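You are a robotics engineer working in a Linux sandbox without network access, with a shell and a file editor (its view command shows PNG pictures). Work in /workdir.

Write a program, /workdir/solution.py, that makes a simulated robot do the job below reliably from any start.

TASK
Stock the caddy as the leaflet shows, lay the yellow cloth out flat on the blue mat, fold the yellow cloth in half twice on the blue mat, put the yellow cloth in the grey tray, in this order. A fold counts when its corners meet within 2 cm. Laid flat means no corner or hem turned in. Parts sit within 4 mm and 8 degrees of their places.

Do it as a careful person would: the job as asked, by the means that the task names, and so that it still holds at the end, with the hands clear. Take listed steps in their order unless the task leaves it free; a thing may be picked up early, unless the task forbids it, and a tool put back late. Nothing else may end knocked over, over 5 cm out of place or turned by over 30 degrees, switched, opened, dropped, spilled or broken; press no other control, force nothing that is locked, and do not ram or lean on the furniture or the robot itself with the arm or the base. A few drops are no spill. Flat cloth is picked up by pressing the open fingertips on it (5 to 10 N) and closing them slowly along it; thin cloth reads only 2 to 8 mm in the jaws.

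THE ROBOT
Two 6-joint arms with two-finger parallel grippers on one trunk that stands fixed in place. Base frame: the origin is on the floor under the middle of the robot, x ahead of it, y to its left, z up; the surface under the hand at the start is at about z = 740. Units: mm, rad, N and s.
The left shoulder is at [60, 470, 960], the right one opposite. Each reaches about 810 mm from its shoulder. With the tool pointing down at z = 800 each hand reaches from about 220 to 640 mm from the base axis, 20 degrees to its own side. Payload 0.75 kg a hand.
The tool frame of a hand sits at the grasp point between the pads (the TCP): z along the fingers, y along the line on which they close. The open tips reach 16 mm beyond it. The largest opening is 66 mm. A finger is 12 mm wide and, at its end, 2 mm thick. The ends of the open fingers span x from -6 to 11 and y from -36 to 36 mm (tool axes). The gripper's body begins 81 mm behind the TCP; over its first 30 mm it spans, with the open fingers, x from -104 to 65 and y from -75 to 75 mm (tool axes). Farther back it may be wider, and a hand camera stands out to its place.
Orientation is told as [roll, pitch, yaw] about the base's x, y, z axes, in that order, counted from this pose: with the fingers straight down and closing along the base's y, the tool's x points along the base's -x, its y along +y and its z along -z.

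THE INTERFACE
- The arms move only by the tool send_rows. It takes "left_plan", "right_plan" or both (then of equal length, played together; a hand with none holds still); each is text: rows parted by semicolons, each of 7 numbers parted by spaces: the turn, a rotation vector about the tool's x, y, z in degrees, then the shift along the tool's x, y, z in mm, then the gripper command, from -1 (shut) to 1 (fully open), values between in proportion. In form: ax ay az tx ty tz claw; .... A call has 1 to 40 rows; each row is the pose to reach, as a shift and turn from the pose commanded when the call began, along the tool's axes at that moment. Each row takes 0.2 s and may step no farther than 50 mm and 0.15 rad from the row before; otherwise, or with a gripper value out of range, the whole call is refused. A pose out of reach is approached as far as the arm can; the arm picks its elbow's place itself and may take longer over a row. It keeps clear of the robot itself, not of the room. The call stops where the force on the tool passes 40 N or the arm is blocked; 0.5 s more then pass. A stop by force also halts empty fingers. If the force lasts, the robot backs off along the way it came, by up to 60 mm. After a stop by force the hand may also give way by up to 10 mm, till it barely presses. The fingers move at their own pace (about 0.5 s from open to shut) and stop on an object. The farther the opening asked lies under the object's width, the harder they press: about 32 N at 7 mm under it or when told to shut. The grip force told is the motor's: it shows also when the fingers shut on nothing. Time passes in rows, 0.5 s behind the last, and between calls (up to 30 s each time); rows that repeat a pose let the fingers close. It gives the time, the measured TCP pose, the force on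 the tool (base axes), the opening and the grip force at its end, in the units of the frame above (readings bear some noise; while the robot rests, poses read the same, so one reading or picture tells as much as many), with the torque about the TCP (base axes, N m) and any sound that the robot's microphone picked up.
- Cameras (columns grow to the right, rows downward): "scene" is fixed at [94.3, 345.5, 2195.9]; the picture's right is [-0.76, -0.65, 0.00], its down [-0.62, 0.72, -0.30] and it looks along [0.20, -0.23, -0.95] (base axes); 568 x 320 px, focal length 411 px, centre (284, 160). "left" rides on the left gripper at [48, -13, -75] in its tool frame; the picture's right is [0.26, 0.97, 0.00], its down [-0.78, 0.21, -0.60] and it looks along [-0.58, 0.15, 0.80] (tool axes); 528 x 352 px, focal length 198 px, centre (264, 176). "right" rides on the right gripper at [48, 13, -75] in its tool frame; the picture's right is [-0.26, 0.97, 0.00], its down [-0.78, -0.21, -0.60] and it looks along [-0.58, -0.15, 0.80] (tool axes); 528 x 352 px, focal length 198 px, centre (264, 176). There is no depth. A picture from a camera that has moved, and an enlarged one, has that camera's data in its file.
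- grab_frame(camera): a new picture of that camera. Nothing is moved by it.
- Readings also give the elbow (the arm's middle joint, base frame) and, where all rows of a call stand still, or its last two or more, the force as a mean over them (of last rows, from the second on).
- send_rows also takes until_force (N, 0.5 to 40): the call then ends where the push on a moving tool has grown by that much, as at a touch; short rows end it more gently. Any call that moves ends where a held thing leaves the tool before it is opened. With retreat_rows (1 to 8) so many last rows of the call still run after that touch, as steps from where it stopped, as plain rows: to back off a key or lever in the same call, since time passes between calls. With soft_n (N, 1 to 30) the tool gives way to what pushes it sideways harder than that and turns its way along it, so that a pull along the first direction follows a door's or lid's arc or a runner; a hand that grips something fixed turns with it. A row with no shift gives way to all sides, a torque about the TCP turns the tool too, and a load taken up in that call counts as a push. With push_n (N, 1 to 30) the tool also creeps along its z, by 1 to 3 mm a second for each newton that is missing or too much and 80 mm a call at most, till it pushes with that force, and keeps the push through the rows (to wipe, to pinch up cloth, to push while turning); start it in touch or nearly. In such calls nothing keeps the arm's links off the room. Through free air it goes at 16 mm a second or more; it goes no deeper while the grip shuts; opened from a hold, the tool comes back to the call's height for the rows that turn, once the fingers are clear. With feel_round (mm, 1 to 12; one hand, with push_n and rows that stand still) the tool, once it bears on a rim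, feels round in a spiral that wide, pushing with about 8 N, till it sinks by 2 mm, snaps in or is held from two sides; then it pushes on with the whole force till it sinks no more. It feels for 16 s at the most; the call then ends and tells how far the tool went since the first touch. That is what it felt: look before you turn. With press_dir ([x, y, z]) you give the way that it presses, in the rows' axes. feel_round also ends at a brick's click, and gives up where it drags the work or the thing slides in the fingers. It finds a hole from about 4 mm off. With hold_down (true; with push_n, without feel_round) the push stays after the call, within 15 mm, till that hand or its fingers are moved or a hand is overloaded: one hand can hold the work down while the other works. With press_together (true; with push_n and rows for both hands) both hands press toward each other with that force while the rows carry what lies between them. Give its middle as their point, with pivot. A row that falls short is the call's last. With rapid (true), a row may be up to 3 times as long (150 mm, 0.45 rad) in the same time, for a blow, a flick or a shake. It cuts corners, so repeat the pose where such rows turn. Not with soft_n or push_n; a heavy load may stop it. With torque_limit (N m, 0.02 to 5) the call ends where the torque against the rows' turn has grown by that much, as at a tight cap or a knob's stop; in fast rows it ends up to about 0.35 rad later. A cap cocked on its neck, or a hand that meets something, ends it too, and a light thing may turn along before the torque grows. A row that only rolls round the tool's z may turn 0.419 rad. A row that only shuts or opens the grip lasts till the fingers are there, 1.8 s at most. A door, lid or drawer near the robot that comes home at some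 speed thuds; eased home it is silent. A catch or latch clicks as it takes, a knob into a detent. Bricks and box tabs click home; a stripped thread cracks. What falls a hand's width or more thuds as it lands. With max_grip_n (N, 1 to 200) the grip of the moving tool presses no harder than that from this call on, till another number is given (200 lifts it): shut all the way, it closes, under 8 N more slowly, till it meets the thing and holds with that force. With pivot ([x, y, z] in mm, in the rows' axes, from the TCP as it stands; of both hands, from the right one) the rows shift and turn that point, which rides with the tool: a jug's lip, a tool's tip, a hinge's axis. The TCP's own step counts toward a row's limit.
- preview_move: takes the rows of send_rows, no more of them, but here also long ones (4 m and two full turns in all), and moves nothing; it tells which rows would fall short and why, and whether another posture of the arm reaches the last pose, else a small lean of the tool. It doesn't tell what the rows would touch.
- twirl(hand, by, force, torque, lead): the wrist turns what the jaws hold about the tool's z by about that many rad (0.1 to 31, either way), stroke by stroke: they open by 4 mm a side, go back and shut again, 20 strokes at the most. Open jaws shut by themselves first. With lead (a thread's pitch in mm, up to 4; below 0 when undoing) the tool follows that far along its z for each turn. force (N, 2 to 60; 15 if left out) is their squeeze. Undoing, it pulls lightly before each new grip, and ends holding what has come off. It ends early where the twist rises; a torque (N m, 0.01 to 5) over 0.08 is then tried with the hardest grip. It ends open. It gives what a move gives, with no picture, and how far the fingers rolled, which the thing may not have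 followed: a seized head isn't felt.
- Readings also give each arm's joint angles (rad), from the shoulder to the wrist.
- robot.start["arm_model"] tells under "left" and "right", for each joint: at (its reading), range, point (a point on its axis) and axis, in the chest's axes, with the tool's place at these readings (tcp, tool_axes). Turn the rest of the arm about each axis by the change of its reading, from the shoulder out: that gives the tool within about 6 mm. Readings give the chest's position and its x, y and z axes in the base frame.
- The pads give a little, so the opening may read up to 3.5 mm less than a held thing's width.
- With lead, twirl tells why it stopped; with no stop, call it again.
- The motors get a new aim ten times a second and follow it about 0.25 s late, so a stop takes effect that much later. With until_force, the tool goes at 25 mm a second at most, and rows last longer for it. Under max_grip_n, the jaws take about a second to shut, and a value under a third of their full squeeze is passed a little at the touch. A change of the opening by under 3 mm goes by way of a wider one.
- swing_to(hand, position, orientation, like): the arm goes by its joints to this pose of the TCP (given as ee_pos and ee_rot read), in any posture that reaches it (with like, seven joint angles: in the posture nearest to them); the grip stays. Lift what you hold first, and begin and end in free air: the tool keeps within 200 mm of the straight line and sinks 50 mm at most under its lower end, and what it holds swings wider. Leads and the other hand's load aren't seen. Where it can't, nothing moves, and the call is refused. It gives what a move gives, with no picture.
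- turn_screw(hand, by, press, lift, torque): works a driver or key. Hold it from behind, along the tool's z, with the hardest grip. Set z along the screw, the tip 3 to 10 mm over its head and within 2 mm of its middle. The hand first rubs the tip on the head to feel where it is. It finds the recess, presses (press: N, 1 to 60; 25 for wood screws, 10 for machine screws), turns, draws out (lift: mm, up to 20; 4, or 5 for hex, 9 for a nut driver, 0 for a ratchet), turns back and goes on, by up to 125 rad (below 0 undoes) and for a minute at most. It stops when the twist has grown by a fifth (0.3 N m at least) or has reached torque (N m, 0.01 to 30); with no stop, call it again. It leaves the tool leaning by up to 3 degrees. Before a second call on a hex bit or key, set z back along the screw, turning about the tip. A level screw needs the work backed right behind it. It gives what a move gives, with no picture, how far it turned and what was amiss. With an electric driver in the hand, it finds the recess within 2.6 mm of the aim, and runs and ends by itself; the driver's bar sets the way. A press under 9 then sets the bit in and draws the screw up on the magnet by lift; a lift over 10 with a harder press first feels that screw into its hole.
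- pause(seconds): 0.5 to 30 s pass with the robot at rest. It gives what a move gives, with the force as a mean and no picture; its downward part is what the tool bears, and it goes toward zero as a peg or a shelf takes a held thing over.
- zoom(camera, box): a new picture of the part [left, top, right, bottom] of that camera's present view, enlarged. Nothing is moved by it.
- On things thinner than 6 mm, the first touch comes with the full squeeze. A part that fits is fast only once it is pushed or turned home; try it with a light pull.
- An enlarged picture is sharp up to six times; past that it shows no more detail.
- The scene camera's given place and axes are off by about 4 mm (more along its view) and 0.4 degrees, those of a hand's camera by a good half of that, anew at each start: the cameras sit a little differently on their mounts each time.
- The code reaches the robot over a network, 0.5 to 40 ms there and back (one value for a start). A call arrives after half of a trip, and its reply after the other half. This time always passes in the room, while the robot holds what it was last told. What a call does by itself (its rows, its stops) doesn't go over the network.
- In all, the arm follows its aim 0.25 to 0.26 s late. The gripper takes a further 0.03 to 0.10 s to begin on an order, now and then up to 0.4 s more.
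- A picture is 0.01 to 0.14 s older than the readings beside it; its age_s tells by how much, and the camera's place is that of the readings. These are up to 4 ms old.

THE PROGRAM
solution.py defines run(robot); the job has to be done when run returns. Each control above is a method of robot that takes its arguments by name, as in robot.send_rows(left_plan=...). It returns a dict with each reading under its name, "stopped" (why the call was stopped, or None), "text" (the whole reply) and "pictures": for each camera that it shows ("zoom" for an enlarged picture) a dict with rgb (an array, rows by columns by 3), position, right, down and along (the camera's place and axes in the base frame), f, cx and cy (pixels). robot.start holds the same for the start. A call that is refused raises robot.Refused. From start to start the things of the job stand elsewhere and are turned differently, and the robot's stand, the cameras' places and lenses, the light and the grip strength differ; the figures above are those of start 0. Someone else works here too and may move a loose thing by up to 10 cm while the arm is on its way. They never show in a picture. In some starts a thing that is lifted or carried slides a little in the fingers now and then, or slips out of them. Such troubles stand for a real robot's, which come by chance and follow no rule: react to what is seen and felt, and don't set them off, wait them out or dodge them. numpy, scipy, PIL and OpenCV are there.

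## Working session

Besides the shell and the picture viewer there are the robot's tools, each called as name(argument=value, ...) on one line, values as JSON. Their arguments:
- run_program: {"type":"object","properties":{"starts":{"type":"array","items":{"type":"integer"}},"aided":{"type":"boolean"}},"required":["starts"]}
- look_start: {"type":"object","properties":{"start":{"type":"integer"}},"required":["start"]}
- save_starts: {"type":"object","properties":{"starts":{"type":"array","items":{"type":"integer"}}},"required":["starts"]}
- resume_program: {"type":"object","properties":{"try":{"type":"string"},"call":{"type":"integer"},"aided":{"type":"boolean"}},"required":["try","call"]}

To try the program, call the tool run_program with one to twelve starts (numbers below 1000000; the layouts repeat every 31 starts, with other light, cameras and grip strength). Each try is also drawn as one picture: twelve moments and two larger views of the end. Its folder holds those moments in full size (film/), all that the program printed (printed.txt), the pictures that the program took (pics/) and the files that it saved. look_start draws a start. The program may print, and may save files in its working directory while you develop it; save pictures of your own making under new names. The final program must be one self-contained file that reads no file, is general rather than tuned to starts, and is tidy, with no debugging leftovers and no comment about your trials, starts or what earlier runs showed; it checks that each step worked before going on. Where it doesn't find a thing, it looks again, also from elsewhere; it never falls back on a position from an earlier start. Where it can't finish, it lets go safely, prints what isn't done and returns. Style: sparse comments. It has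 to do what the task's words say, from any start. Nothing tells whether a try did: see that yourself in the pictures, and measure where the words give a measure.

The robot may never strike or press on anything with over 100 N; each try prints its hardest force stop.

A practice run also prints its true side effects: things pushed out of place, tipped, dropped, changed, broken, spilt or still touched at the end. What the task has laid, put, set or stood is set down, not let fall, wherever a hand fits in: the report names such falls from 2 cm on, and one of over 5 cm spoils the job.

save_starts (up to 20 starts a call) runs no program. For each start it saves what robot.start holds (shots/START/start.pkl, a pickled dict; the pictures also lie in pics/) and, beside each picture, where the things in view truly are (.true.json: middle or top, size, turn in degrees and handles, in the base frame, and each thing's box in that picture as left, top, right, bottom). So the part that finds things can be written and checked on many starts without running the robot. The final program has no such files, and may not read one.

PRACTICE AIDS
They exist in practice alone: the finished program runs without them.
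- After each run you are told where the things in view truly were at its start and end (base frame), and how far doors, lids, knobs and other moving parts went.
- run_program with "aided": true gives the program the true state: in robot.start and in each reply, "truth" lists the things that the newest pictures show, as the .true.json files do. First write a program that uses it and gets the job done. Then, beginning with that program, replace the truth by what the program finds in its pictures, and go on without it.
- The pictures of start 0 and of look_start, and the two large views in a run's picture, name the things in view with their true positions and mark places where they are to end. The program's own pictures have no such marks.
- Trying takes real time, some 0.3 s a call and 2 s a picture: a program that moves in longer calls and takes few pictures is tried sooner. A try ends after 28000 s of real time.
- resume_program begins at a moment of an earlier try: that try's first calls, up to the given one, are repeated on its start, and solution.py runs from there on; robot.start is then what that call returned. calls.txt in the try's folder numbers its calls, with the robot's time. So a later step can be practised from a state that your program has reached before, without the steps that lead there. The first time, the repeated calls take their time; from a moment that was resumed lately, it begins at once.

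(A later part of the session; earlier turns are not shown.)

```bash
cd /workdir && cat src/cloth.py
```

```text
# ---------------------------------------------------------------- the cloth

SIDE = 280.
PRESS = 13.
SLIGHT_TURNS = [(angle, 60 * abs(angle)) for angle in np.arange(-.3, .31, .1)]
DIAGONALS = np.array([[1., 1.], [-1., 1.], [-1., -1.], [1., -1.]])


def turned(points, angle):
    return np.asarray(points, float) @ rot(0, 0, angle)[:2, :2].T


def polygon(corners):
    return np.linspace(corners, np.roll(corners, 1, 0), 6, endpoint=False).reshape(-1, 2)


def plan_view(view, middle, half):
    """The bench points of a millimetre grid and their colour classes, 0 where they are hidden."""
    steps, world = np.arange(-half, half), view.world
    xy = np.stack(np.meshgrid(steps, steps), -1) + np.round(middle)
    classes = view.read(view.classes, view.project(np.dstack([xy, np.full(xy.shape[:2], MAT_TOP + 3)])))
    for thing in [world.caddy] + world.parts:
        shade = shadow(view.pose()[:3, 3], apply(thing.pose, thing.hull(3)))
        cv2.fillConvexPoly(classes, cv2.convexHull(np.int32(shade - xy[0, 0])), 0)
    return xy, classes


def shadow(eye, X):
    return eye[:2] + (X - eye)[:, :2] * (eye[2] - TABLE) / np.maximum(eye[2] - X[:, 2:], 5)


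class Shape:
    """The cloth's outline on the bench, anticlockwise, a point each millimetre."""

    def __init__(self, views, middle, half):
        classes = 0
        for view in views:
            xy, shown = plan_view(view, middle, half)
            classes = np.where(classes, classes, shown)
        self.rgb = views[0].read(views[0].rgb, views[0].project(np.dstack([xy, 0 * shown + MAT_TOP + 3])))  # DEV
        mask = np.uint8((classes == YELLOW) & (xy[..., 0] > PLINTH[0] - 40))
        mask = cv2.morphologyEx(mask, cv2.MORPH_CLOSE, np.ones((3, 3), np.uint8))
        contours = cv2.findContours(mask, cv2.RETR_EXTERNAL, cv2.CHAIN_APPROX_NONE)[0]
        contour = max(contours, key=cv2.contourArea, default=None)
        self.origin, self.area = xy[0, 0], 0 if contour is None else cv2.contourArea(contour)
        self.found = self.area > 5000
        if not self.found:
            return
        self.mask = cv2.fillPoly(0 * mask, [contour], 1)
        u, v = contour[::-1, 0].T
        unseen = cv2.dilate(np.pad(np.uint8(classes == 0)[1:-1, 1:-1], 1, constant_values=1), np.ones((7, 7), np.uint8))
        self.hidden = xy[v, u][unseen[v, u] > 0]
        points = np.mean([np.roll(np.c_[u, v], k, 0) for k in range(-2, 3)], 0) + self.origin
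        run = np.r_[0, np.cumsum(norm(np.diff(points, axis=0)))]
        self.points = np.array([np.interp(np.arange(run[-1]), run, c) for c in points.T]).T
        middle, _, angle = cv2.minAreaRect(np.float32(self.points))
        self.middle, self.angle = np.array(middle), wrap(np.radians(angle), np.pi / 2)
        self.ends = (self.points @ turned(DIAGONALS, self.angle).T).argmax(0)
        self.quad = self.points[self.ends]
        self.sides = norm(np.roll(self.quad, -1, 0) - self.quad)

    def point(self, i):
        return self.points[np.asarray(i) % len(self.points)]

    def corner(self, k):
        """Where the two sides that meet at this end of the outline cross, and the way inward from there."""
        lines = [cv2.fitLine(np.float32(self.point(self.ends[k] + s * np.arange(22, 85))), cv2.DIST_L1, 0, .01, .01).ravel()
                 for s in (1, -1)]
        normals = np.array([perp(line[:2]) for line in lines])
        xy = np.linalg.lstsq(normals, [n @ line[2:] for n, line in zip(normals, lines)], rcond=None)[0]
        return xy, unit(sum(unit(line[2:] - xy) for line in lines))

    def covers(self, xy):
        u, v = np.moveaxis(np.clip(np.int32(xy - self.origin), 0, len(self.mask) - 1), -1, 0)
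        return self.mask[v, u] > 0

    def inward(self, i):
        return perp(unit(self.point(i + 22) - self.point(i - 22)))

    def angles(self, span):
        """The inner angle at each point in degrees, between the points that far before and after it."""
        after, before = (np.roll(self.points, k, 0) - self.points for k in (-span, span))
        return np.degrees(heading(before.T) - heading(after.T)) % 360

    def vertices(self):
        angles = (self.angles(12) + self.angles(25)) / 2
        least = np.min([np.roll(angles, k) for k in range(-15, 16)], 0)
        return np.flatnonzero((angles == least) & (angles < 145))

    def grip(self, i, extra=0.):
        """Squeezed along its diagonal, cloth shears instead of rising, so a square corner is taken along a hem."""
        angle, inward = self.angles(25)[i], self.inward(i)
        xy = self.point(i) + (np.interp(angle, [45, 80, 105, 130], [17, 13, 13, 15]) + extra) * inward
        opening = min(OPEN, np.interp(angle, [100, 130], [30, 56]) + 2 * extra)
        if 70 < angle < 115:
            return Grip(self, xy, [turned(inward, a) for a in (-.8, .8)], opening)
        return Grip(self, xy, [inward], opening, 1.2)

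    def is_flat(self):
        return (self.area > (.97 * SIDE) ** 2 and self.sides.min() > .94 * SIDE
                and self.angles(14)[self.ends].max() < 116)

    def hem_likeness(self, i, j):
        """How much the outline from i on to j looks like one whole hem between two corners."""
        chord = self.point(j) - self.point(i)
        between = self.point(np.arange(i, j if j > i else j + len(self.points))) - self.point(i)
        bulge = (between @ -perp(unit(chord))).max()
        short = SIDE - 8 - norm(chord)
        angles = self.angles(25)[[i, j]]
        corners = .3 + .7 * np.exp(-((angles - 90) / np.where(angles > 90, 22, 45)) ** 2)
        return np.exp(-(short / (45 if short > 0 else 18)) ** 2 - (bulge / 30) ** 2) * corners.prod()


class Grip:
    """Where and how wide the fingertips take the cloth; they close across one of `ways`, give or take `slack`."""

    def __init__(self, shape, xy, ways, opening, slack=.45):
        self.shape, self.xy, self.ways, self.opening, self.slack = shape, xy, ways, opening, slack


def attitude(T, turn=0.):
    """The tool's yaw and its lean as a level rotation vector, after a further turn about the upright."""
    lean = unit(np.cross(-UP, T[:3, 2])) * np.arccos(np.clip(-T[2, 2], -1, 1))
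    return np.array([heading(rot(-lean) @ T[:3, 1]) - np.pi / 2 + turn, *turned(lean[:2], turn)])


def posed(fingertips, angles):
    return drawn_back(pose(fingertips, rot(*angles[1:], 0) @ rot(0, 0, angles[0]) @ DOWN), TIP)


def above(plan, height):
    return {arm: [shifted(T, height * UP)] for arm, (_, T) in plan.items()}


class Handler(Worker):
    """Pinches, carries and lays cloth."""

    def __init__(self, body, world):
        super().__init__(body, world)
        self.arms = [body.left, body.right]

    def travel_both(self, poses, **options):
        for arm in poses:
            arm.trim *= .5
        ways = {arm: self.way_to(arm, T) for arm, T in poses.items()}
        return self.body.follow(ways, **{'speed': 230., **options})

    def out_of_sight(self, arm, area):
        """A pose in which the arm hides little of these bench points from the scene camera."""
        eye = np.array(self.body.robot.start['pictures']['scene']['position'])

        def cost(T):
            hidden = cKDTree(shadow(eye, np.vstack(arm.shape(T, OPEN)))).query(area)[0] < 45
            return hidden.sum() + norm(T[:3, 3] - arm.goal[:3, 3]) / 200

        places = [arm.shoulder[:2] + distance * toward(np.sign(arm.shoulder[1]) * turn)
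                  for turn in np.arange(0, 1.3, .3) for distance in (270, 400, 520)]
        return min((arm.pointing(at(xy, HIGH - 40)) for xy in places if -760 < xy[1] < 850), key=cost)

    def see(self, middle=None, half=290):
        """The cloth's shape, from the scene camera and, where that does not show it, from the hands."""
        world, middle = self.world, self.world.mat.xy if middle is None else middle
        area = middle + np.mgrid[-1:1:11j, -1:1:11j].reshape(2, -1).T * (half - 90)
        self.travel_both({arm: self.out_of_sight(arm, area) for arm in self.arms})
        for wider in (0, 110, 330):
            views = [world.zoom('scene', at(middle, TABLE) + ring(12) * (half + wider))]
            shape = Shape(views, middle, half + wider)
            if shape.found and norm(shape.points - middle).max() < half + wider - 6:
                break
        for arm in self.arms[::-1]:
            if not shape.found or len(shape.hidden) > 3:
                out = (shape.hidden.mean(0) if shape.found else middle) - arm.shoulder[:2]
                p = at(arm.shoulder[:2] + unit(out) * np.clip(norm(out) - 20, 260, 490), HIGH + 20)
                back = arm.goal
                self.travel(arm, arm.pointing(p, lean=-.2), opening=OPEN)
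                views.append(world.look(arm.side))
                shape = Shape(views, middle, half + wider)
                self.travel(arm, back)
        show(self, shape)  # DEV
        if not shape.found:
            raise Failed('the yellow cloth was not found')
        return shape

    @staticmethod
    def apart(poses, gap):
        a, b = (np.vstack(arm.shape(T, gap, 1)) for arm, T in poses.items())
        return cKDTree(a).query(b, distance_upper_bound=60)[0].min()

    def touching(self, xy, yaw, lean):
        return drawn_back(leaning(at(xy, self.world.ground(xy) + max(10 * np.sin(lean), -6 * np.sin(lean))), yaw, lean), TIP)

    def pinch_options(self, arm, grip):
        """Poses with both fingertips on the bench that close across the grip, cheapest first."""
        options, bearing = [], arm.bearing(grip.xy)
        offs, leans = np.arange(-grip.slack, grip.slack + .01, .15), np.arange(-.8, .81, .1)
        for way, side, off, lean in itertools.product(grip.ways, (0, np.pi), offs, leans):
            spin = wrap(heading(way) + side + off - bearing)
            T = self.touching(grip.xy, bearing + spin, lean)
            if arm.reaches(T) and arm.joints(T)[4] > .4 and self.room(arm, T, grip.opening) > 5:
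                options.append((T, 4 * abs(off) + 14 * off ** 2 + abs(spin) + (spin / 2) ** 6 + 3 * abs(lean) + 10 * lean ** 2))
        return sorted(options, key=lambda o: o[1])

    def plan_pinch(self, grips):
        """The cheapest way to take the grips, as {arm: (grip, pose)}, with the hands clear of each other."""
        if len(grips) == 1:
            choices = [(cost, {arm: (grips[0], T)}) for arm in self.arms for T, cost in self.pinch_options(arm, grips[0])[:1]]
            return min(choices, key=lambda c: c[0], default=(0, None))[1]
        best, plan = np.inf, None
        for pair in (grips, grips[::-1]):
            chord = unit(pair[0].xy - pair[1].xy)
            options = [self.pinch_options(arm, grip) for arm, grip in zip(self.arms, pair)] if chord[1] > -.3 else [[]]
            if not all(options):
                continue
            left, right = ([cKDTree(np.vstack(arm.shape(T, grip.opening, 1))) for T, _ in own]
                           for arm, grip, own in zip(self.arms, pair, options))
            costs = np.add.outer(*([cost for _, cost in own] for own in options))
            for i, j in zip(*np.unravel_index(costs.argsort(None)[:6000], costs.shape)):
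                if costs[i, j] < best and not left[i].count_neighbors(right[j], 26):
                    best, plan = costs[i, j], {arm: (grip, own[k][0]) for arm, grip, own, k in zip(self.arms, pair, options, (i, j))}
        if plan: note('plan', best, [(a.side, g.xy.round().tolist(), int(np.degrees(wrap(heading(T[:, 1]) - heading(perp(g.ways[0])), np.pi))), int(np.degrees(np.arccos(-T[2, 2] * .99999))), int(g.opening)) for a, (g, T) in plan.items()])  # DEV
        return plan

    def unmoved(self, arm, grip):
        """Whether the hand's camera shows the cloth where the scene camera did."""
        xy, classes = plan_view(self.world.look(arm.side), grip.xy, 70)
        wrong = np.uint8(np.where(grip.shape.covers(xy), classes & GROUND > 0, classes == YELLOW))
        note('unmoved', cv2.distanceTransform(wrong, cv2.DIST_L2, 3).max())
        return cv2.distanceTransform(np.pad(wrong, 1), cv2.DIST_L2, 3).max() < 8

    def nip(self, plan, others):
        """Press the open fingertips on the cloth and close them slowly, leaving the other hand its share of cloth."""
        body, opening = self.body, max(grip.opening for grip, _ in plan.values())
        body.follow(above(plan, 28), speed=80, opening=opening)
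        body.correct(*plan)
        body.follow(above(plan, 2), speed=60)
        body.press(dict.fromkeys(plan, 0 * UP), [(PRESS / 2, opening), (PRESS - 1, opening)])
        for arm in plan: note('press', arm.side, tips(arm.tool) - tips(plan[arm][1]), arm.force[2], opening)  # DEV
        middle, slides = np.mean([tips(arm.goal) for arm in others], 0), {}
        for arm in plan:
            chord = unit(at(middle - tips(arm.goal), 0))
            slides[arm] = chord * (opening / 2 * abs(chord @ arm.goal[:3, 1]))
            arm.goal = shifted(arm.goal, (arm.tool[2, 3] - arm.goal[2, 3]) * UP)
        if not body.press(slides, np.linspace((PRESS - 1, opening), (PRESS, 0), 9)):
            note('STOPPED', body.reply['stopped'])
            body.jaws(plan, 0, 3, sink=.5)
        note('nipped', [arm.gap for arm in plan], [(tips(arm.tool) - tips(plan[arm][1])).round().tolist() for arm in plan])

    def pinch(self, plan, checked=True):
        """Take the cloth at the planned grips and lift it a little. True if every hand caught it."""
        self.travel_both({arm: way[0] for arm, way in above(plan, 55).items()}, opening=OPEN)
        if checked and not all(self.unmoved(arm, grip) for arm, (grip, _) in plan.items()):
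            return False
        self.nip(plan, plan)
        down = {arm: [shifted(arm.goal, 4 * UP)] for arm in plan}
        if self.holding(plan):
            self.body.follow({arm: [shifted(arm.goal, 20 * UP)] for arm in plan}, speed=80)
            if self.holding(plan):
                return True
        note('MISSED', [arm.gap for arm in plan])
        self.body.follow(down, speed=80)
        self.release(plan)
        return False

    @staticmethod
    def holding(arms):
        return all(arm.grips and arm.gap < 20 for arm in arms)

    def release(self, arms):
        self.body.jaws(arms, 40, 3, sink=-1.)
        self.body.follow({arm: [drawn_back(arm.goal, 50)] for arm in arms}, speed=110)

    def steer(self, paths, wanted):
        """Poses along the fingertips' paths, as near to the wanted attitudes as reach and room allow."""
        def strain(arm, off):
            T = posed(paths[arm][k], wanted[arm][k] + off)
            q, others = arm.joints(T), {**poses, arm: T}
            excess = [(norm(drawn_back(T, WRIST)[:3, 3] - arm.shoulder) - REACH + 8) / 2, 20 * (.42 - q[4]),
                      20 * (q[4] - 1.9), 20 * (abs(q[3]) - 1.85), 20 * (abs(q[5]) - 2.8), (22 - self.room(arm, T, 20)) / 3,
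                      (MAT_TOP + 16 - np.vstack(arm.shape(T, 20, 0)[2:])[:, 2].min()) / 3,
                      (30 - self.apart(others, 20)) / 4 if len(paths) > 1 else 0]
            return np.square(np.maximum(excess, 0)).sum() + 4 * norm(off) ** 2 + 8 * norm(off - before[arm]) ** 2

        offs, ways = {}, {arm: [] for arm in paths}
        for arm in paths:
            offs[arm] = wrap(attitude(arm.goal) - wanted[arm][0])
        for k in range(len(next(iter(paths.values())))):
            before = dict(offs)
            poses = {arm: posed(paths[arm][k], wanted[arm][k] + offs[arm]) for arm in paths}
            for step, arm in itertools.product((.24, .16, .1, .06, .03), paths):
                offs[arm] = min(offs[arm] + step * np.r_[np.zeros((1, 3)), np.eye(3), -np.eye(3)],
                                key=lambda off: strain(arm, off))
                poses[arm] = posed(paths[arm][k], wanted[arm][k] + offs[arm])
            for arm in paths:
                ways[arm].append(arm.within_reach(poses[arm]))
        note('steer room', [int(min(self.room(a, T, 20) for T in w)) for a, w in ways.items()], 'apart', min(self.apart(dict(zip(ways, Ts)), 20) for Ts in zip(*ways.values())) if len(ways) > 1 else '', 'short', [int(max(norm(tips(T) - p) for T, p in zip(w, paths[a]))) for a, w in ways.items()], 'end', [np.degrees(a).astype(int).tolist() for a in offs.values()])
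        return ways

    def lead(self, paths, turn=0., upright=True, wanted=None, **options):
        """Lead the fingertips through these points, turning by `turn` in all. False if the cloth got away."""
        wanted = wanted or {arm: [attitude(arm.goal, turn * (k + 1) / len(path)) * [1, not upright, not upright]
                                  for k in range(len(path))] for arm, path in paths.items()}
        done = self.body.follow(self.steer(paths, wanted), **options)
        if not done: note('STOPPED', self.body.reply['stopped'], self.body.reply['text'][:150])  # DEV
        return done and self.holding(paths)

    def hoist(self, goals, turn, upright=True):
        """Raise the cloth, and turn it as it goes, till the fingertips are at their goals."""
        now = {arm: tips(arm.goal) for arm in goals}
        begin, end = np.mean(list(now.values()), 0), np.mean(list(goals.values()), 0)
        shares = np.arange(1, 8) / 7
        return self.lead({arm: [begin + (end - begin) * [t ** 2, t ** 2, min(1, 1.25 * t)]
                                + rot(0, 0, turn * t ** 1.5) @ (p - begin) for t in shares]
                          for arm, p in now.items()}, turn, upright, speed=200, rest=1)

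    def stretch(self, most):
        """Part the hands until the cloth between them is taut; how far apart they then are."""
        left, right = (tips(arm.goal) for arm in self.arms)
        middle, along, span, lags = (left + right) / 2, unit(left - right), norm(left - right), []
        while span < most and self.holding(self.arms):
            span = min(span + 14, most)
            self.lead({arm: [middle + s * along * span / 2] for arm, s in zip(self.arms, (1, -1))}, speed=60)
            lags.append(span - norm(np.subtract(*(tips(arm.tool) for arm in self.arms))))
            if lags[-1] > min(*lags, 2) + 9:
                break
        note('stretch', span, np.array(lags))
        return norm(np.subtract(*(tips(arm.tool) for arm in self.arms))) - 5

    def lay(self, ends, way, length, drag, floor=MAT_TOP):
        """Trail the hanging cloth along `way`, sinking till the fingertips lie at their ends."""
        track = [(-length - drag, length + 12), (-length + 25, length - 35), (-.6 * length, .63 * length),
                 (-.45 * length, .46 * length), (-.3 * length, .3 * length), (-.12 * length, .1 * length), (0, 8)]
        return self.lead({arm: [at(end + s * way, floor + z) for s, z in track] for arm, end in ends.items()}, speed=140)

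    def put_down(self, arms):
        """Bring whatever the hands still hold down to the mat, and let go."""
        high = [arm for arm in arms if tips(arm.goal)[2] > MAT_TOP + 30]
        holders = [arm for arm in high if arm.grips]
        if high: note('PUT DOWN', [(a.side, a.gap) for a in high])  # DEV
        for arm in high:
            if not arm.grips:
                self.release([arm])
                self.travel(arm, arm.pointing(at(arm.shoulder[:2] + [300, 0], HIGH)))
        if holders:
            middle = np.mean([tips(arm.goal) for arm in holders], 0)
            track = [at(self.world.mat.xy + [-60, -30], middle[2]), at(self.world.mat.xy + [70, -50], MAT_TOP + 25)]
            self.lead({arm: [p + tips(arm.goal) - middle for p in np.linspace(*track, 4)] for arm in holders})
        shut = [arm for arm in arms if arm.opening == 0]
        if shut:
            self.release(shut)


class Spreader(Handler):
    def __init__(self, body, world):
        super().__init__(body, world)
        self.centre, self.angle = self.site(polygon(DIAGONALS * SIDE / 2), SLIGHT_TURNS,
                                            [[(130, 130 * s), (-130, 130 * s)] for s in (1, -1)])
        self.held, self.misses = [], 0

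    def site(self, rim, angles, wrists, strict=1.):
        """The middle and turn for cloth with this rim: on the mat, clear of caddy and tray, these wrists in reach."""
        world, steps, choices = self.world, np.arange(-150, 151, 6), []
        middles = np.stack(np.meshgrid(steps, steps), -1).reshape(-1, 1, 2) + world.mat.xy
        for angle, cost in angles:
            xy = middles + turned(rim, angle)
            cost = (cost + 3 * strict * np.maximum(world.mat.beyond(xy).max(1) + 18, 0)
                    + np.maximum(90 - world.caddy.beyond(xy).min(1), 0) ** 2 / 60
                    + np.maximum(35 - world.tray.beyond(xy).min(1), 0) ** 2 / 20 + norm(middles[:, 0] - [400, -30]) / 30)
            for arm, places in zip(self.arms, wrists):
                xy = middles + turned(places, angle)
                cost += (np.maximum(norm(xy - arm.shoulder[:2]) - 550, 0) ** 2 / 400
                         + np.maximum(PLINTH[0] + 70 - xy[..., 0], 0) ** 2 / 60
                         + np.maximum(70 - world.caddy.beyond(xy), 0) ** 2 / 100).sum(1)
            choices.append((cost.min(), middles[cost.argmin(), 0], angle))
        note('site', *min(choices, key=lambda c: c[0]))
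        return min(choices, key=lambda c: c[0])[1:]

    def trail(self, plan):
        """Lift the cloth by one point and lay it out on the mat behind that point."""
        (arm,), length = plan, 1.33 * SIDE
        way = unit([.45, -1]) if arm is self.body.right else unit([1, .25])
        end = self.centre + way * (length - 135 if arm is self.body.right else 185)
        turn = np.clip(wrap(heading(-way) - heading(sum(plan[arm][0].ways))), -1.5, 1.5)
        if self.hoist({arm: at(end - way * (length + 30), MAT_TOP + length + 30)}, turn):
            self.lay({arm: end}, way, length, 30)
        self.held = [end]

    def spread(self, plan, most, inward=None):
        """Lift the cloth by two points, draw it taut and lay it on the mat.

        Held by a hem, it must trail on its inward side, or that hem ends turned in."""
        chord = np.subtract(*(grip.xy for grip, _ in plan.values()))
        if inward is None:
            end, angle = self.site(polygon([(0, 200), (-200, 0), (0, -200)]), SLIGHT_TURNS,
                                   [[(0, 185)], [(0, -185)]], .1)
            way = toward(angle)
        else:
            angle = self.angle
            way = toward(angle) * np.sign(perp(chord) @ inward)
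            end = self.centre + way * (SIDE / 2 - 14)
        along, longest = perp(toward(angle)), abs(end[0] - (PLINTH[0] + 15 if way[0] > 0 else self.world.mat.xy[0] + 200))
        if self.hoist(dict.fromkeys(plan, at(end - way * 220, MAT_TOP + SIDE + 60)), wrap(heading(along) - heading(chord))):
            span = self.stretch(most)
            length = np.interp(span, [150, 250, 370], [SIDE + 25, SIDE - 8, .75 * SIDE])
            ends = {arm: end + s * along * span / 2 for arm, s in zip(self.arms, (1, -1))}
            self.held = list(ends.values())
            if self.holding(plan):
                self.lay(ends, way, length, np.clip(longest - length, 0, 70))

    def pairs(self, shape, doubt):
        """Pairs of outline points worth lifting, the most promising first, and whether they look like a hem."""
        rated = []
        for i, j in itertools.permutations(shape.vertices(), 2):
            fresh = np.prod([.7 if any(norm(shape.point(k) - p) < 60 for p in self.held) else 1 for k in (i, j)])
            hem, span = shape.hem_likeness(i, j), norm(shape.point(i) - shape.point(j))
            if shape.area > .38 * SIDE ** 2 and not doubt:
                rated.append((hem * fresh, i, j, True))
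            if i < j and span > 150 and (doubt or shape.area < .72 * SIDE ** 2):
                rated.append((.12 * span / 400 * (fresh if len(self.held) > 1 else 1) ** .3, i, j, False))
        note('pairs', [(round(float(r[0]), 2), int(norm(shape.point(r[1]) - shape.point(r[2]))), r[3]) for r in sorted(rated, reverse=True)[:3]])
        return [r[1:] for r in sorted(rated, reverse=True)[:5]]

    def lies_well(self, shape):
        over = self.world.mat.beyond(shape.quad).max()
        note('lies', over, np.degrees(shape.angle - self.angle), shape.sides, shape.angles(14)[shape.ends], shape.middle - self.centre)
        return over < 8 and abs(shape.angle) < .4

    def flatten(self):
        best, stuck = 0, 0
        for _ in range(12):
            shape = self.see() if self.held else self.see(self.world.mat.xy + [100, -200], 380)
            if self.lies_well(shape) and shape.is_flat():
                return shape
            stuck = 0 if shape.area > 1.08 * best or shape.area > .75 * SIDE ** 2 else stuck + (not self.misses)
            best = max(best, shape.area) if stuck < 3 else 0
            extra, plan = min(5 * self.misses, 12), None
            for i, j, hem in self.pairs(shape, stuck == 2)[self.misses // 2:] if stuck < 3 else []:
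                plan = self.plan_pinch([shape.grip(i, extra), shape.grip(j, extra)])
                if plan:
                    break
            else:
                merit = norm(shape.points - shape.middle) - shape.angles(25)
                for i in np.roll(sorted(shape.vertices(), key=lambda k: -merit[k]), -(self.misses // 2)):
                    plan = plan or self.plan_pinch([shape.grip(i, extra + 3)])
            if not plan:
                raise Failed('the hands cannot get at the cloth')
            if not self.pinch(plan, checked=not self.misses):
                self.misses += 1
                continue
            self.misses = 0
            if len(plan) == 1:
                self.trail(plan)
            else:
                self.spread(plan, SIDE - 10 if hem and shape.area > .7 * SIDE ** 2 else 1.35 * SIDE,
                            perp(shape.point(j) - shape.point(i)) if hem else None)
            self.put_down(plan)
        raise Failed('the cloth could not be laid flat')
```

```bash
cd /workdir && cat src/fold.py src/logger.py src/exp15.py src/exp11.py
```

```text
# ---------------------------------------------------------------- folding

HALF = 141.


class Folder(Spreader):

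    def lying_corner(self, arm, guess, outward):
        """Where the hand's camera shows a corner of the cloth on the mat; None if it shows none."""
        xy, classes = plan_view(self.world.look(arm.side), guess, 65)
        cloth = cv2.morphologyEx(np.uint8(classes == YELLOW), cv2.MORPH_OPEN, np.ones((3, 3), np.uint8))
        edge = xy[cloth * cv2.dilate(np.uint8(classes & GROUND > 0), np.ones((7, 7), np.uint8)) > 0]
        if len(edge) < 100:
            return None
        corner = edge[(edge @ outward).argmax()]
        around = classes[abs(norm(xy - corner) - 10) < 2]
        return corner if (around & GROUND > 0).mean() > .52 and norm(corner - guess) < 55 else None

    def lying_corners(self, guesses, way, sides):
        seen = {arm: self.lying_corner(arm, guesses[arm], side + way) for arm, side in sides.items()}
        note('seen', list(seen.values()), 'guess', np.array(list(guesses.values())).round())
        misses = [seen[arm] - guesses[arm] for arm in sides if seen[arm] is not None] or [0]
        return {arm: guesses[arm] + misses[0] if seen[arm] is None else seen[arm] for arm in sides}

    @staticmethod
    def spanning(places, span):
        """The two places, drawn together or apart till the held hem is neither slack nor strained."""
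        a, b = places.values()
        spare = unit(a - b) * (norm(a - b) - np.clip(norm(a - b), span - 4, span + 3)) / 2
        return dict(zip(places, (a - spare, b + spare)))

    def first_fold(self, shape):
        """Let the cloth hang by its near hem, trail its lower half to the left and lay the held half back on it."""
        body, grips, deep, wing, opening = self.body, [], 20, 11, 30
        for k, s in ((1, 1), (2, -1)):
            corner, inward = shape.corner(k)
            along, across = turned(inward, s * np.pi / 4), turned(inward, -s * np.pi / 4)
            grips.append(Grip(shape, corner + deep * along + wing * across, [across], opening))
        plan = self.plan_pinch(grips)
        if not plan or not self.pinch(plan):
            return False
        state(self.world, plan, 'up')  # DEV
        middle, angle = self.site(polygon(DIAGONALS * [HALF, SIDE + 20] / 2), [(np.pi / 2 + a, c) for a, c in SLIGHT_TURNS],
                                  [[(-60, 130), (50, -120)], [(70, -130), (-50, 140)]])
        away, chord = toward(angle), np.subtract(*(tips(arm.goal)[:2] for arm in plan))
        span, crease, sides = norm(chord), middle + HALF / 2 * away, dict(zip(plan, (perp(away), -perp(away))))
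        length = SIDE - deep - opening / 2
        height = length / 2 + 14
        lying = length - height

        def through(*track, **options):
            return self.lead({arm: [at(crease + side * span / 2 - back * away, MAT_TOP + z) for back, z in track]
                              for arm, side in sides.items()}, **options)

        if not (self.hoist(dict.fromkeys(plan, at(crease - (lying + 40) * away, MAT_TOP + length + 30)),
                           wrap(heading(perp(away)) - heading(chord)))
                and not state(self.world, plan, 'hang')  # DEV
                and through((lying + 40, length + 12), (lying - 15, length - 25), (lying - 79, length - 80),
                            (0, height), speed=120)):
            return False
        body.correct(*plan, share=.6)
        if not through((.25 * height, .8 * height), (.45 * height, .6 * height), speed=100):
            return False
        state(self.world, plan, 'mid')  # DEV
        corners = {arm: crease - HALF * away + side * (span / 2 + wing) for arm, side in sides.items()}
        for short, z in ((PAR['flap1'] + 22, 38), (PAR['flap1'], PAR['z1'])):
            corners = self.lying_corners(corners, -away, sides)
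            ends = self.spanning({arm: corners[arm] + short * away - wing * side for arm, side in sides.items()}, span)
            if not self.lead({arm: [at(end, MAT_TOP + z)] for arm, end in ends.items()}, speed=70, rest=1):
                return False
            state(self.world, plan, 'z%d' % z); note('aim', *ends.values())  # DEV
            body.correct(*plan, share=.6 * (z > 20))
        body.jaws(plan, PAR['open1'], 3)
        state(self.world, plan, 'open')  # DEV
        body.follow({arm: [drawn_back(arm.goal, 14)] for arm in plan}, speed=50)
        self.release(plan)
        return True

    def second_fold(self, shape):
        """Gather the strip's near end against a finger that stands on the mat, and turn it over onto the far end."""
        body, deep, opening = self.body, PAR['d'], PAR['d'] + 16
        corners = [shape.corner(k)[0] for k in range(4)]
        near, far = dict(zip(self.arms, corners[1:3])), dict(zip(self.arms, corners[::3]))
        way = unit(sum(far.values()) - sum(near.values()))
        sides, wings, plan = dict(zip(self.arms, (perp(way), -perp(way)))), dict(zip(self.arms, PAR['wings'])), {}
        for (arm, side), lean in zip(sides.items(), PAR['lean']):
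            grip = Grip(shape, near[arm] + (deep - opening / 2) * way - wings[arm] * side, [side], opening)
            plan[arm] = grip, self.touching(grip.xy, heading(side), -lean)
        note('plan2', [(a.reaches(T), int(self.room(a, T, opening)), g.xy.round().tolist(), a.joints(T)[3:].round(1).tolist()) for a, (g, T) in plan.items()], self.apart({a: T for a, (g, T) in plan.items()}, opening))
        if not self.pinch(plan):
            return False
        state(self.world, plan, 'up')  # DEV
        starts = {arm: tips(arm.goal)[:2] for arm in plan}
        span, radius = norm(np.subtract(*starts.values())), HALF - deep

        def through(origins, *track, **options):
            return self.lead({arm: [at(origins[arm] + on * way + out * sides[arm], MAT_TOP + z) for on, out, z in track] for arm in plan},
                             wanted={arm: [attitude(T)] * len(track) for arm, (_, T) in plan.items()}, **options)

        arc = [(.1, 0, .33), (.26, 0, .55), (.46, 0, .77), (.7, 0, .97), (1, 0, 1.1), (1.3, 0, .97)]
        if not through(starts, *radius * np.array(arc), speed=100):
            return False
        state(self.world, plan, 'apex')  # DEV
        body.correct(*plan, share=.6)
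        far = self.lying_corners({arm: corner - .4 * opening * way for arm, corner in far.items()}, way, sides)
        ends = self.spanning({arm: far[arm] - (deep - PAR['more']) * way - wings[arm] * sides[arm] for arm in plan}, span + 2)
        if not through(ends, (-.42 * radius, 0, .75 * radius), (-.18 * radius, 0, .46 * radius), (0, 0, PAR['z']), speed=80, rest=1):
            return False
        state(self.world, plan, 'end'); note('aim', *ends.values())  # DEV
        body.correct(*plan, share=.6)
        body.jaws(plan, PAR['open'], 3)
        state(self.world, plan, 'open')  # DEV
        through(ends, *PAR['sweep'], speed=50)
        state(self.world, plan, 'swept'); self.world.zoom('right', at(far[body.right], MAT_TOP) + ring(8) * 60)  # DEV
        self.release(plan)
        return True

    def into_tray(self, shape):
        """Take the folded cloth by its last crease and draw it, crease first, over the rim into the tray."""
        arm, tray, deep = self.body.right, self.world.tray, PAR['tdeep']
        left, right = shape.corner(1)[0], shape.corner(2)[0]
        back, opening = perp(unit(left - right)), deep + 16
        grip = Grip(shape, (left + right) / 2 + (opening / 2 - deep) * back, [left - right], opening, .15)
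        way = max(turned([(1, 0), (0, 1), (-1, 0), (0, -1)], tray.yaw), key=lambda d: d @ (tray.xy - shape.middle))
        turn = wrap(heading(way) - heading(back))
        options = [T for T, _ in self.pinch_options(arm, grip) if arm.joints(T)[5] > 0]
        if not options or not self.pinch({arm: (grip, options[0])}):
            return False
        state(self.world, [arm], 'up'); self.world.look(arm.side)  # DEV
        start, gate, end = tips(arm.goal)[:2], tray.xy - 150 * way, tray.xy + (HALF / 2 - deep + PAR['tmore']) * way
        shares = np.arange(1, 9)[:, None] / 8
        bend = (1 - shares) ** 2 * start + 2 * shares * (1 - shares) * (gate - .7 * ((gate - start) @ way) * way) + shares ** 2 * gate
        h = PAR['th']
        if self.lead({arm: [at(p, MAT_TOP + z) for p, z in zip(bend, np.linspace(20, h, 8))]}, turn, speed=90):
            state(self.world, [arm], 'gate'); self.world.zoom('scene', at(gate, TABLE) + ring(8) * 200)  # DEV
            self.lead({arm: [at(end - 90 * way, MAT_TOP + h), at(end - 45 * way, MAT_TOP + .75 * h), at(end, MAT_TOP + 16)]}, speed=70)
        state(self.world, [arm], 'laid'); self.world.look(arm.side)  # DEV
        self.release([arm])
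        return True
import pickle as _pk, time as _tm, traceback as _tb
LOG = []
NOTES = []
def note(*a):
    NOTES.append('[%d] ' % len(LOG) + ' '.join(np.array2string(x, precision=2, suppress_small=True, max_line_width=200).replace('\n', '') if isinstance(x, np.ndarray) else '%.2f' % x if isinstance(x, float) else str(x) for x in a))
def keep(**k):
    LOG[-1].setdefault('extra', {}).update(k)
class Logged:
    def __init__(s, r):
        s._r = r; s.start = r.start; s.Refused = r.Refused
    def __getattr__(s, n):
        def f(**k):
            t = _tm.time()
            try:
                a = getattr(s._r, n)(**k)
            except s.Refused as e:
                LOG.append(dict(call=n, args=k, reply={'refused': str(e)}, real=0)); raise
            LOG.append(dict(call=n, args=k, reply={x: y for x, y in a.items() if x != 'pictures'}, real=_tm.time() - t))
            return a
        return f
def logged(main):
    def run(robot):
        t = _tm.time()
        _pk.dump({k: v for k, v in robot.start.items() if k != 'pictures'}, open('start.pkl', 'wb'))
        try:
            main(Logged(robot))
        except Exception:
            note(_tb.format_exc()); print(_tb.format_exc().split('\n')[-2])
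        note('real', _tm.time() - t, 'cpu', _tm.process_time())
        _pk.dump(LOG, open('log.pkl', 'wb')); open('notes.txt', 'w').write('\n'.join(NOTES) + '\n')
    return run
def snap(view, world, tag):
    im = np.clip(view.rgb, 0, 255).astype(np.uint8)
    im[view.classes == 0] = im[view.classes == 0] // 2 + np.uint8([70, 0, 70])
    for (x, y), g in zip(*world.debug): cv2.circle(im, (int(x * 16), int(y * 16)), 20, (0, 255, 0) if g else (255, 0, 0), -1, cv2.LINE_AA, 4)
    SNAPS.append((len(LOG), tag, im))
    if len(SNAPS) > 300: SNAPS.pop(0)
SNAPS = []
SHOWN = []
def show(k, s):
    im = np.clip(s.rgb, 0, 255).astype(np.uint8).copy()
    c = [t for t in LOG[-1]['reply'].get('truth', []) if t['name'] == 'yellow cloth']
    if c:
        C = np.array(c[0]['own_corners']); m = [t for t in k.body.robot.start['truth'] if t['name'] == 'blue mat'] or [t for t in LOG[-1]['reply']['truth'] if t['name'] == 'blue mat']
        C[:, :2] += k.world.mat.xy - m[0]['top'][:2]; s.true = C
        note('cloth', C.astype(int), c[0]['lies_open'], c[0]['top_z'], 'area', s.area ** .5, norm(C - np.roll(C, 1, 0)).astype(int))
        for j, p in enumerate(C): cv2.circle(im, tuple(int(v) for v in p[:2] - s.origin), 5, [(255, 0, 0), (0, 255, 0), (255, 0, 255), (0, 255, 255)][j], 1)
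    im = np.ascontiguousarray(im.transpose(1, 0, 2)[::-1, ::-1, ::-1])
    cv2.putText(im, str(len(LOG)), (40, 60), 0, .7, (255, 255, 255), 2)
    cv2.imwrite('top_%03d.png' % len(LOG), im)
def dump(w, name='world.pkl'):
    _pk.dump((w.x, w.P, [(t.base, t.stocked) for t in w.things], w.gains), open(name, 'wb'))
def resumed(robot, run):
    import json
    d = '/workdir/runs/' + run; now = robot.start
    robot.start = _pk.load(open(d + '/start.pkl', 'rb'))
    robot.start['pictures'] = {c: dict(json.load(open(f'{d}/pics/000_{c}.json')), rgb=cv2.imread(f'{d}/pics/000_{c}.png')) for c in ('scene', 'left', 'right')}
    b = Body(robot); w = World(b)
    w.x[:], w.P, B, w.gains = _pk.load(open(d + '/world.pkl', 'rb'))
    for t, x in zip(w.things, B): t.base, t.stocked = x if isinstance(x, tuple) else (x, False)
    b.take(robot.pause(seconds=.5))
    for a in b.arms.values(): b.swing(a, a.tool)
    return b, w, 'left_ee_pos' in now
def closeup(w, a, r=55):
    w.zoom(a.side, tips(a.tool) + ring(8) * r)
    c = [t for t in LOG[-1]['reply'].get('truth', []) if t['name'] == 'yellow cloth']
    if c:
        m = [t for t in w.body.robot.start['truth'] if t['name'] == 'blue mat']
        C = np.array(c[0]['own_corners']) + at(w.mat.xy - m[0]['top'][:2], 0) - tips(a.tool)
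        note('corner-tip', a.side, C[norm(C).argmin()].round())
def variant(first):
    import glob, os
    return sum(int(os.path.basename(d)[:3]) >= first for d in glob.glob('/workdir/runs/*') if os.path.exists(d + '/notes.txt'))
def corners(w):
    c = [t for t in LOG[-1]['reply'].get('truth', []) if t['name'] == 'yellow cloth']
    m = [t for t in w.body.robot.start['truth'] if t['name'] == 'blue mat']
    return np.array(c[0]['own_corners']) + at(w.mat.xy - m[0]['top'][:2], 0) if c else np.zeros((4, 3))
def state(w,arms,tag): note(tag,'tips',[tips(a.tool).round().astype(int).tolist() for a in arms],'C',corners(w).round().astype(int).tolist())
PAR = {}
def rep(w,tag):
    C=corners(w);D=norm(C[:,None]-C)[np.triu_indices(4,1)];note('=====',tag,np.sort(D).round())
BASE=dict(flap1=7,z1=9,open1=14,d=36,wings=(17,22),lean=(.4,.3),more=6,z=14,open=14,sweep=[(14,3,14),(30,9,8),(48,14,8),(55,14,30)],tdeep=32,tmore=10,th=50)
VAR=[dict()]
@logged
def run(robot):
    PAR.update(BASE);PAR.update(VAR[variant(59)]);note(VAR[variant(59)])
    b,w,alt=resumed(robot,'032_start45');f=Folder(b,w)
    s=f.see();f.first_fold(s);s=f.see();rep(w,'fold1')
    f.second_fold(s);s=f.see();rep(w,'fold2')
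    f.into_tray(s);s=f.see(w.tray.xy,200);rep(w,'tray')
@logged
def run(robot):
    b=Body(robot);w=World(b);k=Stocker(b,w)
    k.survey()
    for p in w.parts:
        note('=====',p.name,b.reply['time_s']);k.stock(p)
    k.park(b.left);k.calibrate(b.right);k.seek(w.tray);dump(w)
    note('===== flatten',b.reply['time_s'])
    f=Folder(b,w);f.flatten();note('===== flat',b.reply['time_s'])
```

```bash
cd /workdir && cat src/stock.py && sed -n 330,345p src/vision.py
```

```text
# ---------------------------------------------------------------- stocking the caddy

class Slipped(Exception):
    pass


class Stocker(Worker):
    SPINS = np.radians(np.arange(-165, 166, 15))

    def __init__(self, body, world):
        super().__init__(body, world)
        self.arm, self.caddy = body.left, world.caddy

    def best(self, options, gap, ignore):
        """Of these (tool pose, pose to come from, cost), the one within reach that leaves the hand most room."""
        arm, chosen, merit = self.arm, None, -np.inf
        for T, before, cost in sorted(options, key=lambda o: o[2]):
            if 15 - cost > merit and arm.reaches(T) and arm.reaches(before):
                cost += 12 * max(0, .7 - arm.joints(T)[4])
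                room = min(self.room(arm, blend(T, before, t), gap, ignore) for t in (0, .5, 1))
                room = min(room, 15, np.vstack(arm.shape(T, gap, 0))[:, 2].min() - TABLE)
                if room > 1 and room - cost > merit:
                    chosen, merit = T, room - cost
        note('best', ignore[0].name, merit)
        return chosen

    def grasp_for(self, part, gap, back, *ignore):
        p = apply(part.pose, part.grip_at * UP)
        poses = [(leaning(p, self.arm.bearing(p) + spin, lean), 2 * abs(spin) + 9 * abs(lean))
                 for spin in self.SPINS for lean in np.arange(-.9, .95, .1) if lean * np.cos(spin) > -.35]
        return self.best([(T, drawn_back(T, back), cost) for T, cost in poses], gap, [part, *ignore])

    def clear_way_to(self, part, gap, back):
        nearer = [p for p in self.world.parts if not p.stocked and norm(p.xy - part.xy) < 230
                  and norm(p.xy - self.arm.shoulder[:2]) < norm(part.xy - self.arm.shoulder[:2])]
        if not nearer:
            raise Failed('the hand cannot get at the %s' % part.name)
        other = min(nearer, key=lambda p: (self.grasp_for(part, gap, back, p) is None, norm(p.xy - part.xy)))
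        if self.pick(other):
            self.stand_aside(other, part.xy)

    def holds(self, part):
        return abs(self.arm.gap - 2 * part.radius + 1.5) < 6

    def pick(self, part):
        """Take the standing part. False if it was not where it had been seen, or not caught."""
        arm, body, world = self.arm, self.body, self.world
        gap, back = min(OPEN, 2 * part.radius + 22), part.height - part.grip_at + TIP + 18
        T = self.grasp_for(part, gap, back)
        if T is None:
            self.clear_way_to(part, gap, back)
            return False
        self.travel(arm, drawn_back(T, back), opening=OPEN)
        self.refresh([world.look(arm.side), self.overview()])
        if norm(part.xy - T[:2, 3]) > 12:
            return False
        world.loosen(part.slot, [3, 3, 0, 0, 0, 0])
        if not world.fit(world.zoom(arm.side, apply(part.pose, part.hull(10))), part, .4):
            self.seek(part)
            return False
        T = pose(apply(part.pose, part.grip_at * UP), T[:3, :3])
        body.move(arm, drawn_back(T, back - 14), opening=gap, speed=70)
        for z in (12, 0):
            body.correct(arm)
            body.move(arm, drawn_back(T, z), speed=90)
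            note('down', arm.tool[:3, 3] - arm.goal[:3, 3], arm.force)
            if arm.tool[2, 3] - T[2, 3] > z + 9:
                body.move(arm, drawn_back(T, back))
                return False
        body.jaws([arm], 2 * part.radius + 5)
        body.jaws([arm], max(0, 2 * part.radius - 14))
        note('closed', arm.gap)
        if not self.holds(part):
            body.jaws([arm], gap)
            body.move(arm, drawn_back(T, back))
            return False
        world.put(part, inv(arm.tool) @ part.pose, [1.5, 1.5, 1, .03, .03, 1e-4], arm)
        body.move(arm, shifted(T, 25 * UP), speed=70, rest=1)
        self.check_hold(part)
        return True

    def check_hold(self, part):
        """See how the part lies in the fingers; how far its foot has moved there since the last look."""
        world, before = self.world, part.local()
        if not self.holds(part):
            raise Slipped
        view = world.zoom(self.arm.side, apply(part.pose, part.hull(14)[:24]))
        for spread in (1, 5):
            world.loosen(part.slot, spread * np.array([1, 1, 1.5, .02, .02, 0]))
            if world.fit(view, part, .55 if spread == 1 else .4):
                break
        note('hold', (inv(before) @ part.local())[:3, 3], np.degrees(rotvec((inv(before) @ part.local())[:3, :3])), self.arm.gap)
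        return norm(part.local()[:3, 3] - before[:3, 3])

    def standing_at(self, part, foot, like):
        """The tool pose nearest to `like` that holds the part upright with its foot there."""
        axis = (like @ part.local())[:3, 2]
        R = rot(unit(np.cross(axis, UP)) * np.arccos(np.clip(axis[2], -1, 1))) @ like[:3, :3]
        return pose(foot - R @ part.local()[:3, 3], R)

    def release_for(self, part, foot):
        arm = self.arm
        turn = arm.bearing(foot) - heading(arm.tool[:, 1]) + np.pi / 2
        poses = [(self.standing_at(part, foot, pose(R=rot(0, 0, turn + spin)) @ arm.tool), 2 * abs(spin))
                 for spin in self.SPINS]
        return self.best([(T, shifted(T, 55 * UP), cost) for T, cost in poses], min(OPEN, 2 * part.radius + 10), [part])

    def let_go(self, part):
        arm, body = self.arm, self.body
        self.world.put(part, pose(part.pose[:3, 3]))
        body.jaws([arm], min(OPEN, 2 * part.radius + 10))
        body.move(arm, shifted(arm.goal, (part.pose[2, 3] + part.height + 18 - tips(arm.goal)[2]) * UP), speed=90)
        body.jaws([arm], OPEN)

    def stand_aside(self, part, away_from=(0, 0)):
        """Set the part down on a free spot within easy reach, to take it anew."""
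        arm, world = self.arm, self.world
        spots = [np.array([x, y]) for x in range(290, 600, 30) for y in range(0, 580, 30)
                 if norm(np.subtract((x, y), away_from)) > 240]
        for xy in sorted(spots, key=lambda s: norm(s - part.xy)):
            foot = at(xy, world.ground(xy))
            if 300 < norm(xy - arm.shoulder[:2]) < 540 and world.clearance(foot + part.hull()) > 45 \
                    and len({world.ground(xy + d[:2] * (part.radius + 6)) for d in ring(8)}) == 1:
                T = self.release_for(part, foot)
                if T is not None:
                    self.travel(arm, shifted(T, 25 * UP), speed=170)
                    self.check_hold(part)
                    self.body.move(arm, self.standing_at(part, foot + 9 * UP, T), speed=50)
                    self.body.correct(arm)
                    self.body.move(arm, self.standing_at(part, foot - 2 * UP, T), speed=30)
                    return self.let_go(part)
        raise Failed('there is no room to set the %s down' % part.name)

    def sight_caddy(self, part):
        """Measure the caddy from the hand. False if it had to be looked for."""
        world, caddy = self.world, self.caddy
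        view = world.look(self.arm.side)
        world.loosen(caddy.slot, [2, 2, .3, .002, .002, .015])
        found = world.fit(view, caddy, .5) is not False
        if not found and not self.locate(caddy, [view, self.overview()], caddy.xy):
            self.seek(caddy)
        self.refresh([view], part)
        return found

    def insert(self, part):
        """Put the held part into its hole. False if it is still in the hand."""
        arm, body, caddy = self.arm, self.body, self.caddy
        depth = caddy.height - caddy.FLOOR
        T = self.release_for(part, caddy.seat(part))
        if T is None or T[2, 2] > -.85:
            self.stand_aside(part)
            return True

        def lower(height, aside=(0, 0), **options):
            body.move(arm, *(self.standing_at(part, caddy.seat(part) + at(d, height), T)
                             for d in np.reshape(aside, (-1, 2))), **options)
            if not self.holds(part):
                raise Slipped
            note('lower', height, part.pose[:3, 3] - caddy.seat(part), np.degrees(part.pose[:2, 2]), arm.force, arm.way)
            return part.pose[:3, 3] - caddy.seat(part)

        self.travel(arm, shifted(T, (depth + 60) * UP), speed=170)
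        self.check_hold(part)
        if not self.sight_caddy(part):
            return False
        lower(depth + 18, speed=90, rest=1)
        body.correct(arm)
        self.check_hold(part)
        if not self.sight_caddy(part):
            return False
        for height, share in ((11, .8), (7, .6), (3.5, .5)):
            lower(depth + height, speed=30)
            body.correct(arm, share=share)
        miss = lower(depth - 7, speed=25)
        for reach in (1.2, 2.5):
            if miss[2] > depth - 3.5:
                miss = lower(depth - 7, np.vstack([ring(8)[:, :2] * reach, (0, 0)]), speed=30)
        if miss[2] > depth - 3.5:
            lower(depth + 25, speed=60)
            return False
        miss = lower(-2, speed=45)
        if miss[2] > 2:
            miss = lower(-4, np.vstack([ring(6)[:, :2] * 1.2, (0, 0)]), speed=30)
        self.let_go(part)
        return True

    def sits(self, part):
        """Whether the hand camera shows the part down in its hole."""
        world, caddy = self.world, self.caddy
        self.sight_caddy(part)
        if norm(part.xy - caddy.seat(part)[:2]) > 15:
            return False
        world.put(part, pose(caddy.seat(part)), [.5, .5, 6, .02, .02, 1e-4])
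        view = world.zoom(self.arm.side, apply(part.pose, part.hull(12)))
        fitted = world.fit(view, part, .35)
        note('sits', part.pose[:3, 3] - caddy.seat(part))
        return fitted and norm(part.pose[:3, 3] - caddy.seat(part)) < 4

    def stock(self, part):
        for _ in range(10):
            try:
                if (part.holder or self.pick(part)) and self.insert(part) and self.sits(part):
                    part.stocked = True
                    return
            except Slipped:
                note('SLIPPED', self.body.reply['text'][:300])
                self.world.put(part, None)
                self.body.jaws([self.arm], OPEN)
                self.seek(part)
        raise Failed('the %s did not go into the caddy' % part.name)


# ---------------------------------------------------------------- what stands where

SCENE, SHAKE = slice(0, 6), slice(6, 12)
ARM = {'left': slice(12, 33), 'right': slice(33, 54)}
ARM_SPREAD = [.02, .012, .012, .045, .035, .05] + [4] * 3 + [.005] * 3 + [.004] * 3 + [1.8] * 3 + [.004] * 3
PLINTH = 178., 845.
WORK_AREA = (200, 900), (-640, 680)


class World:
    """One Kalman filter over the places of things and the errors of arms and cameras."""

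    def __init__(self, body):
        self.body, self.gains = body, {}
```

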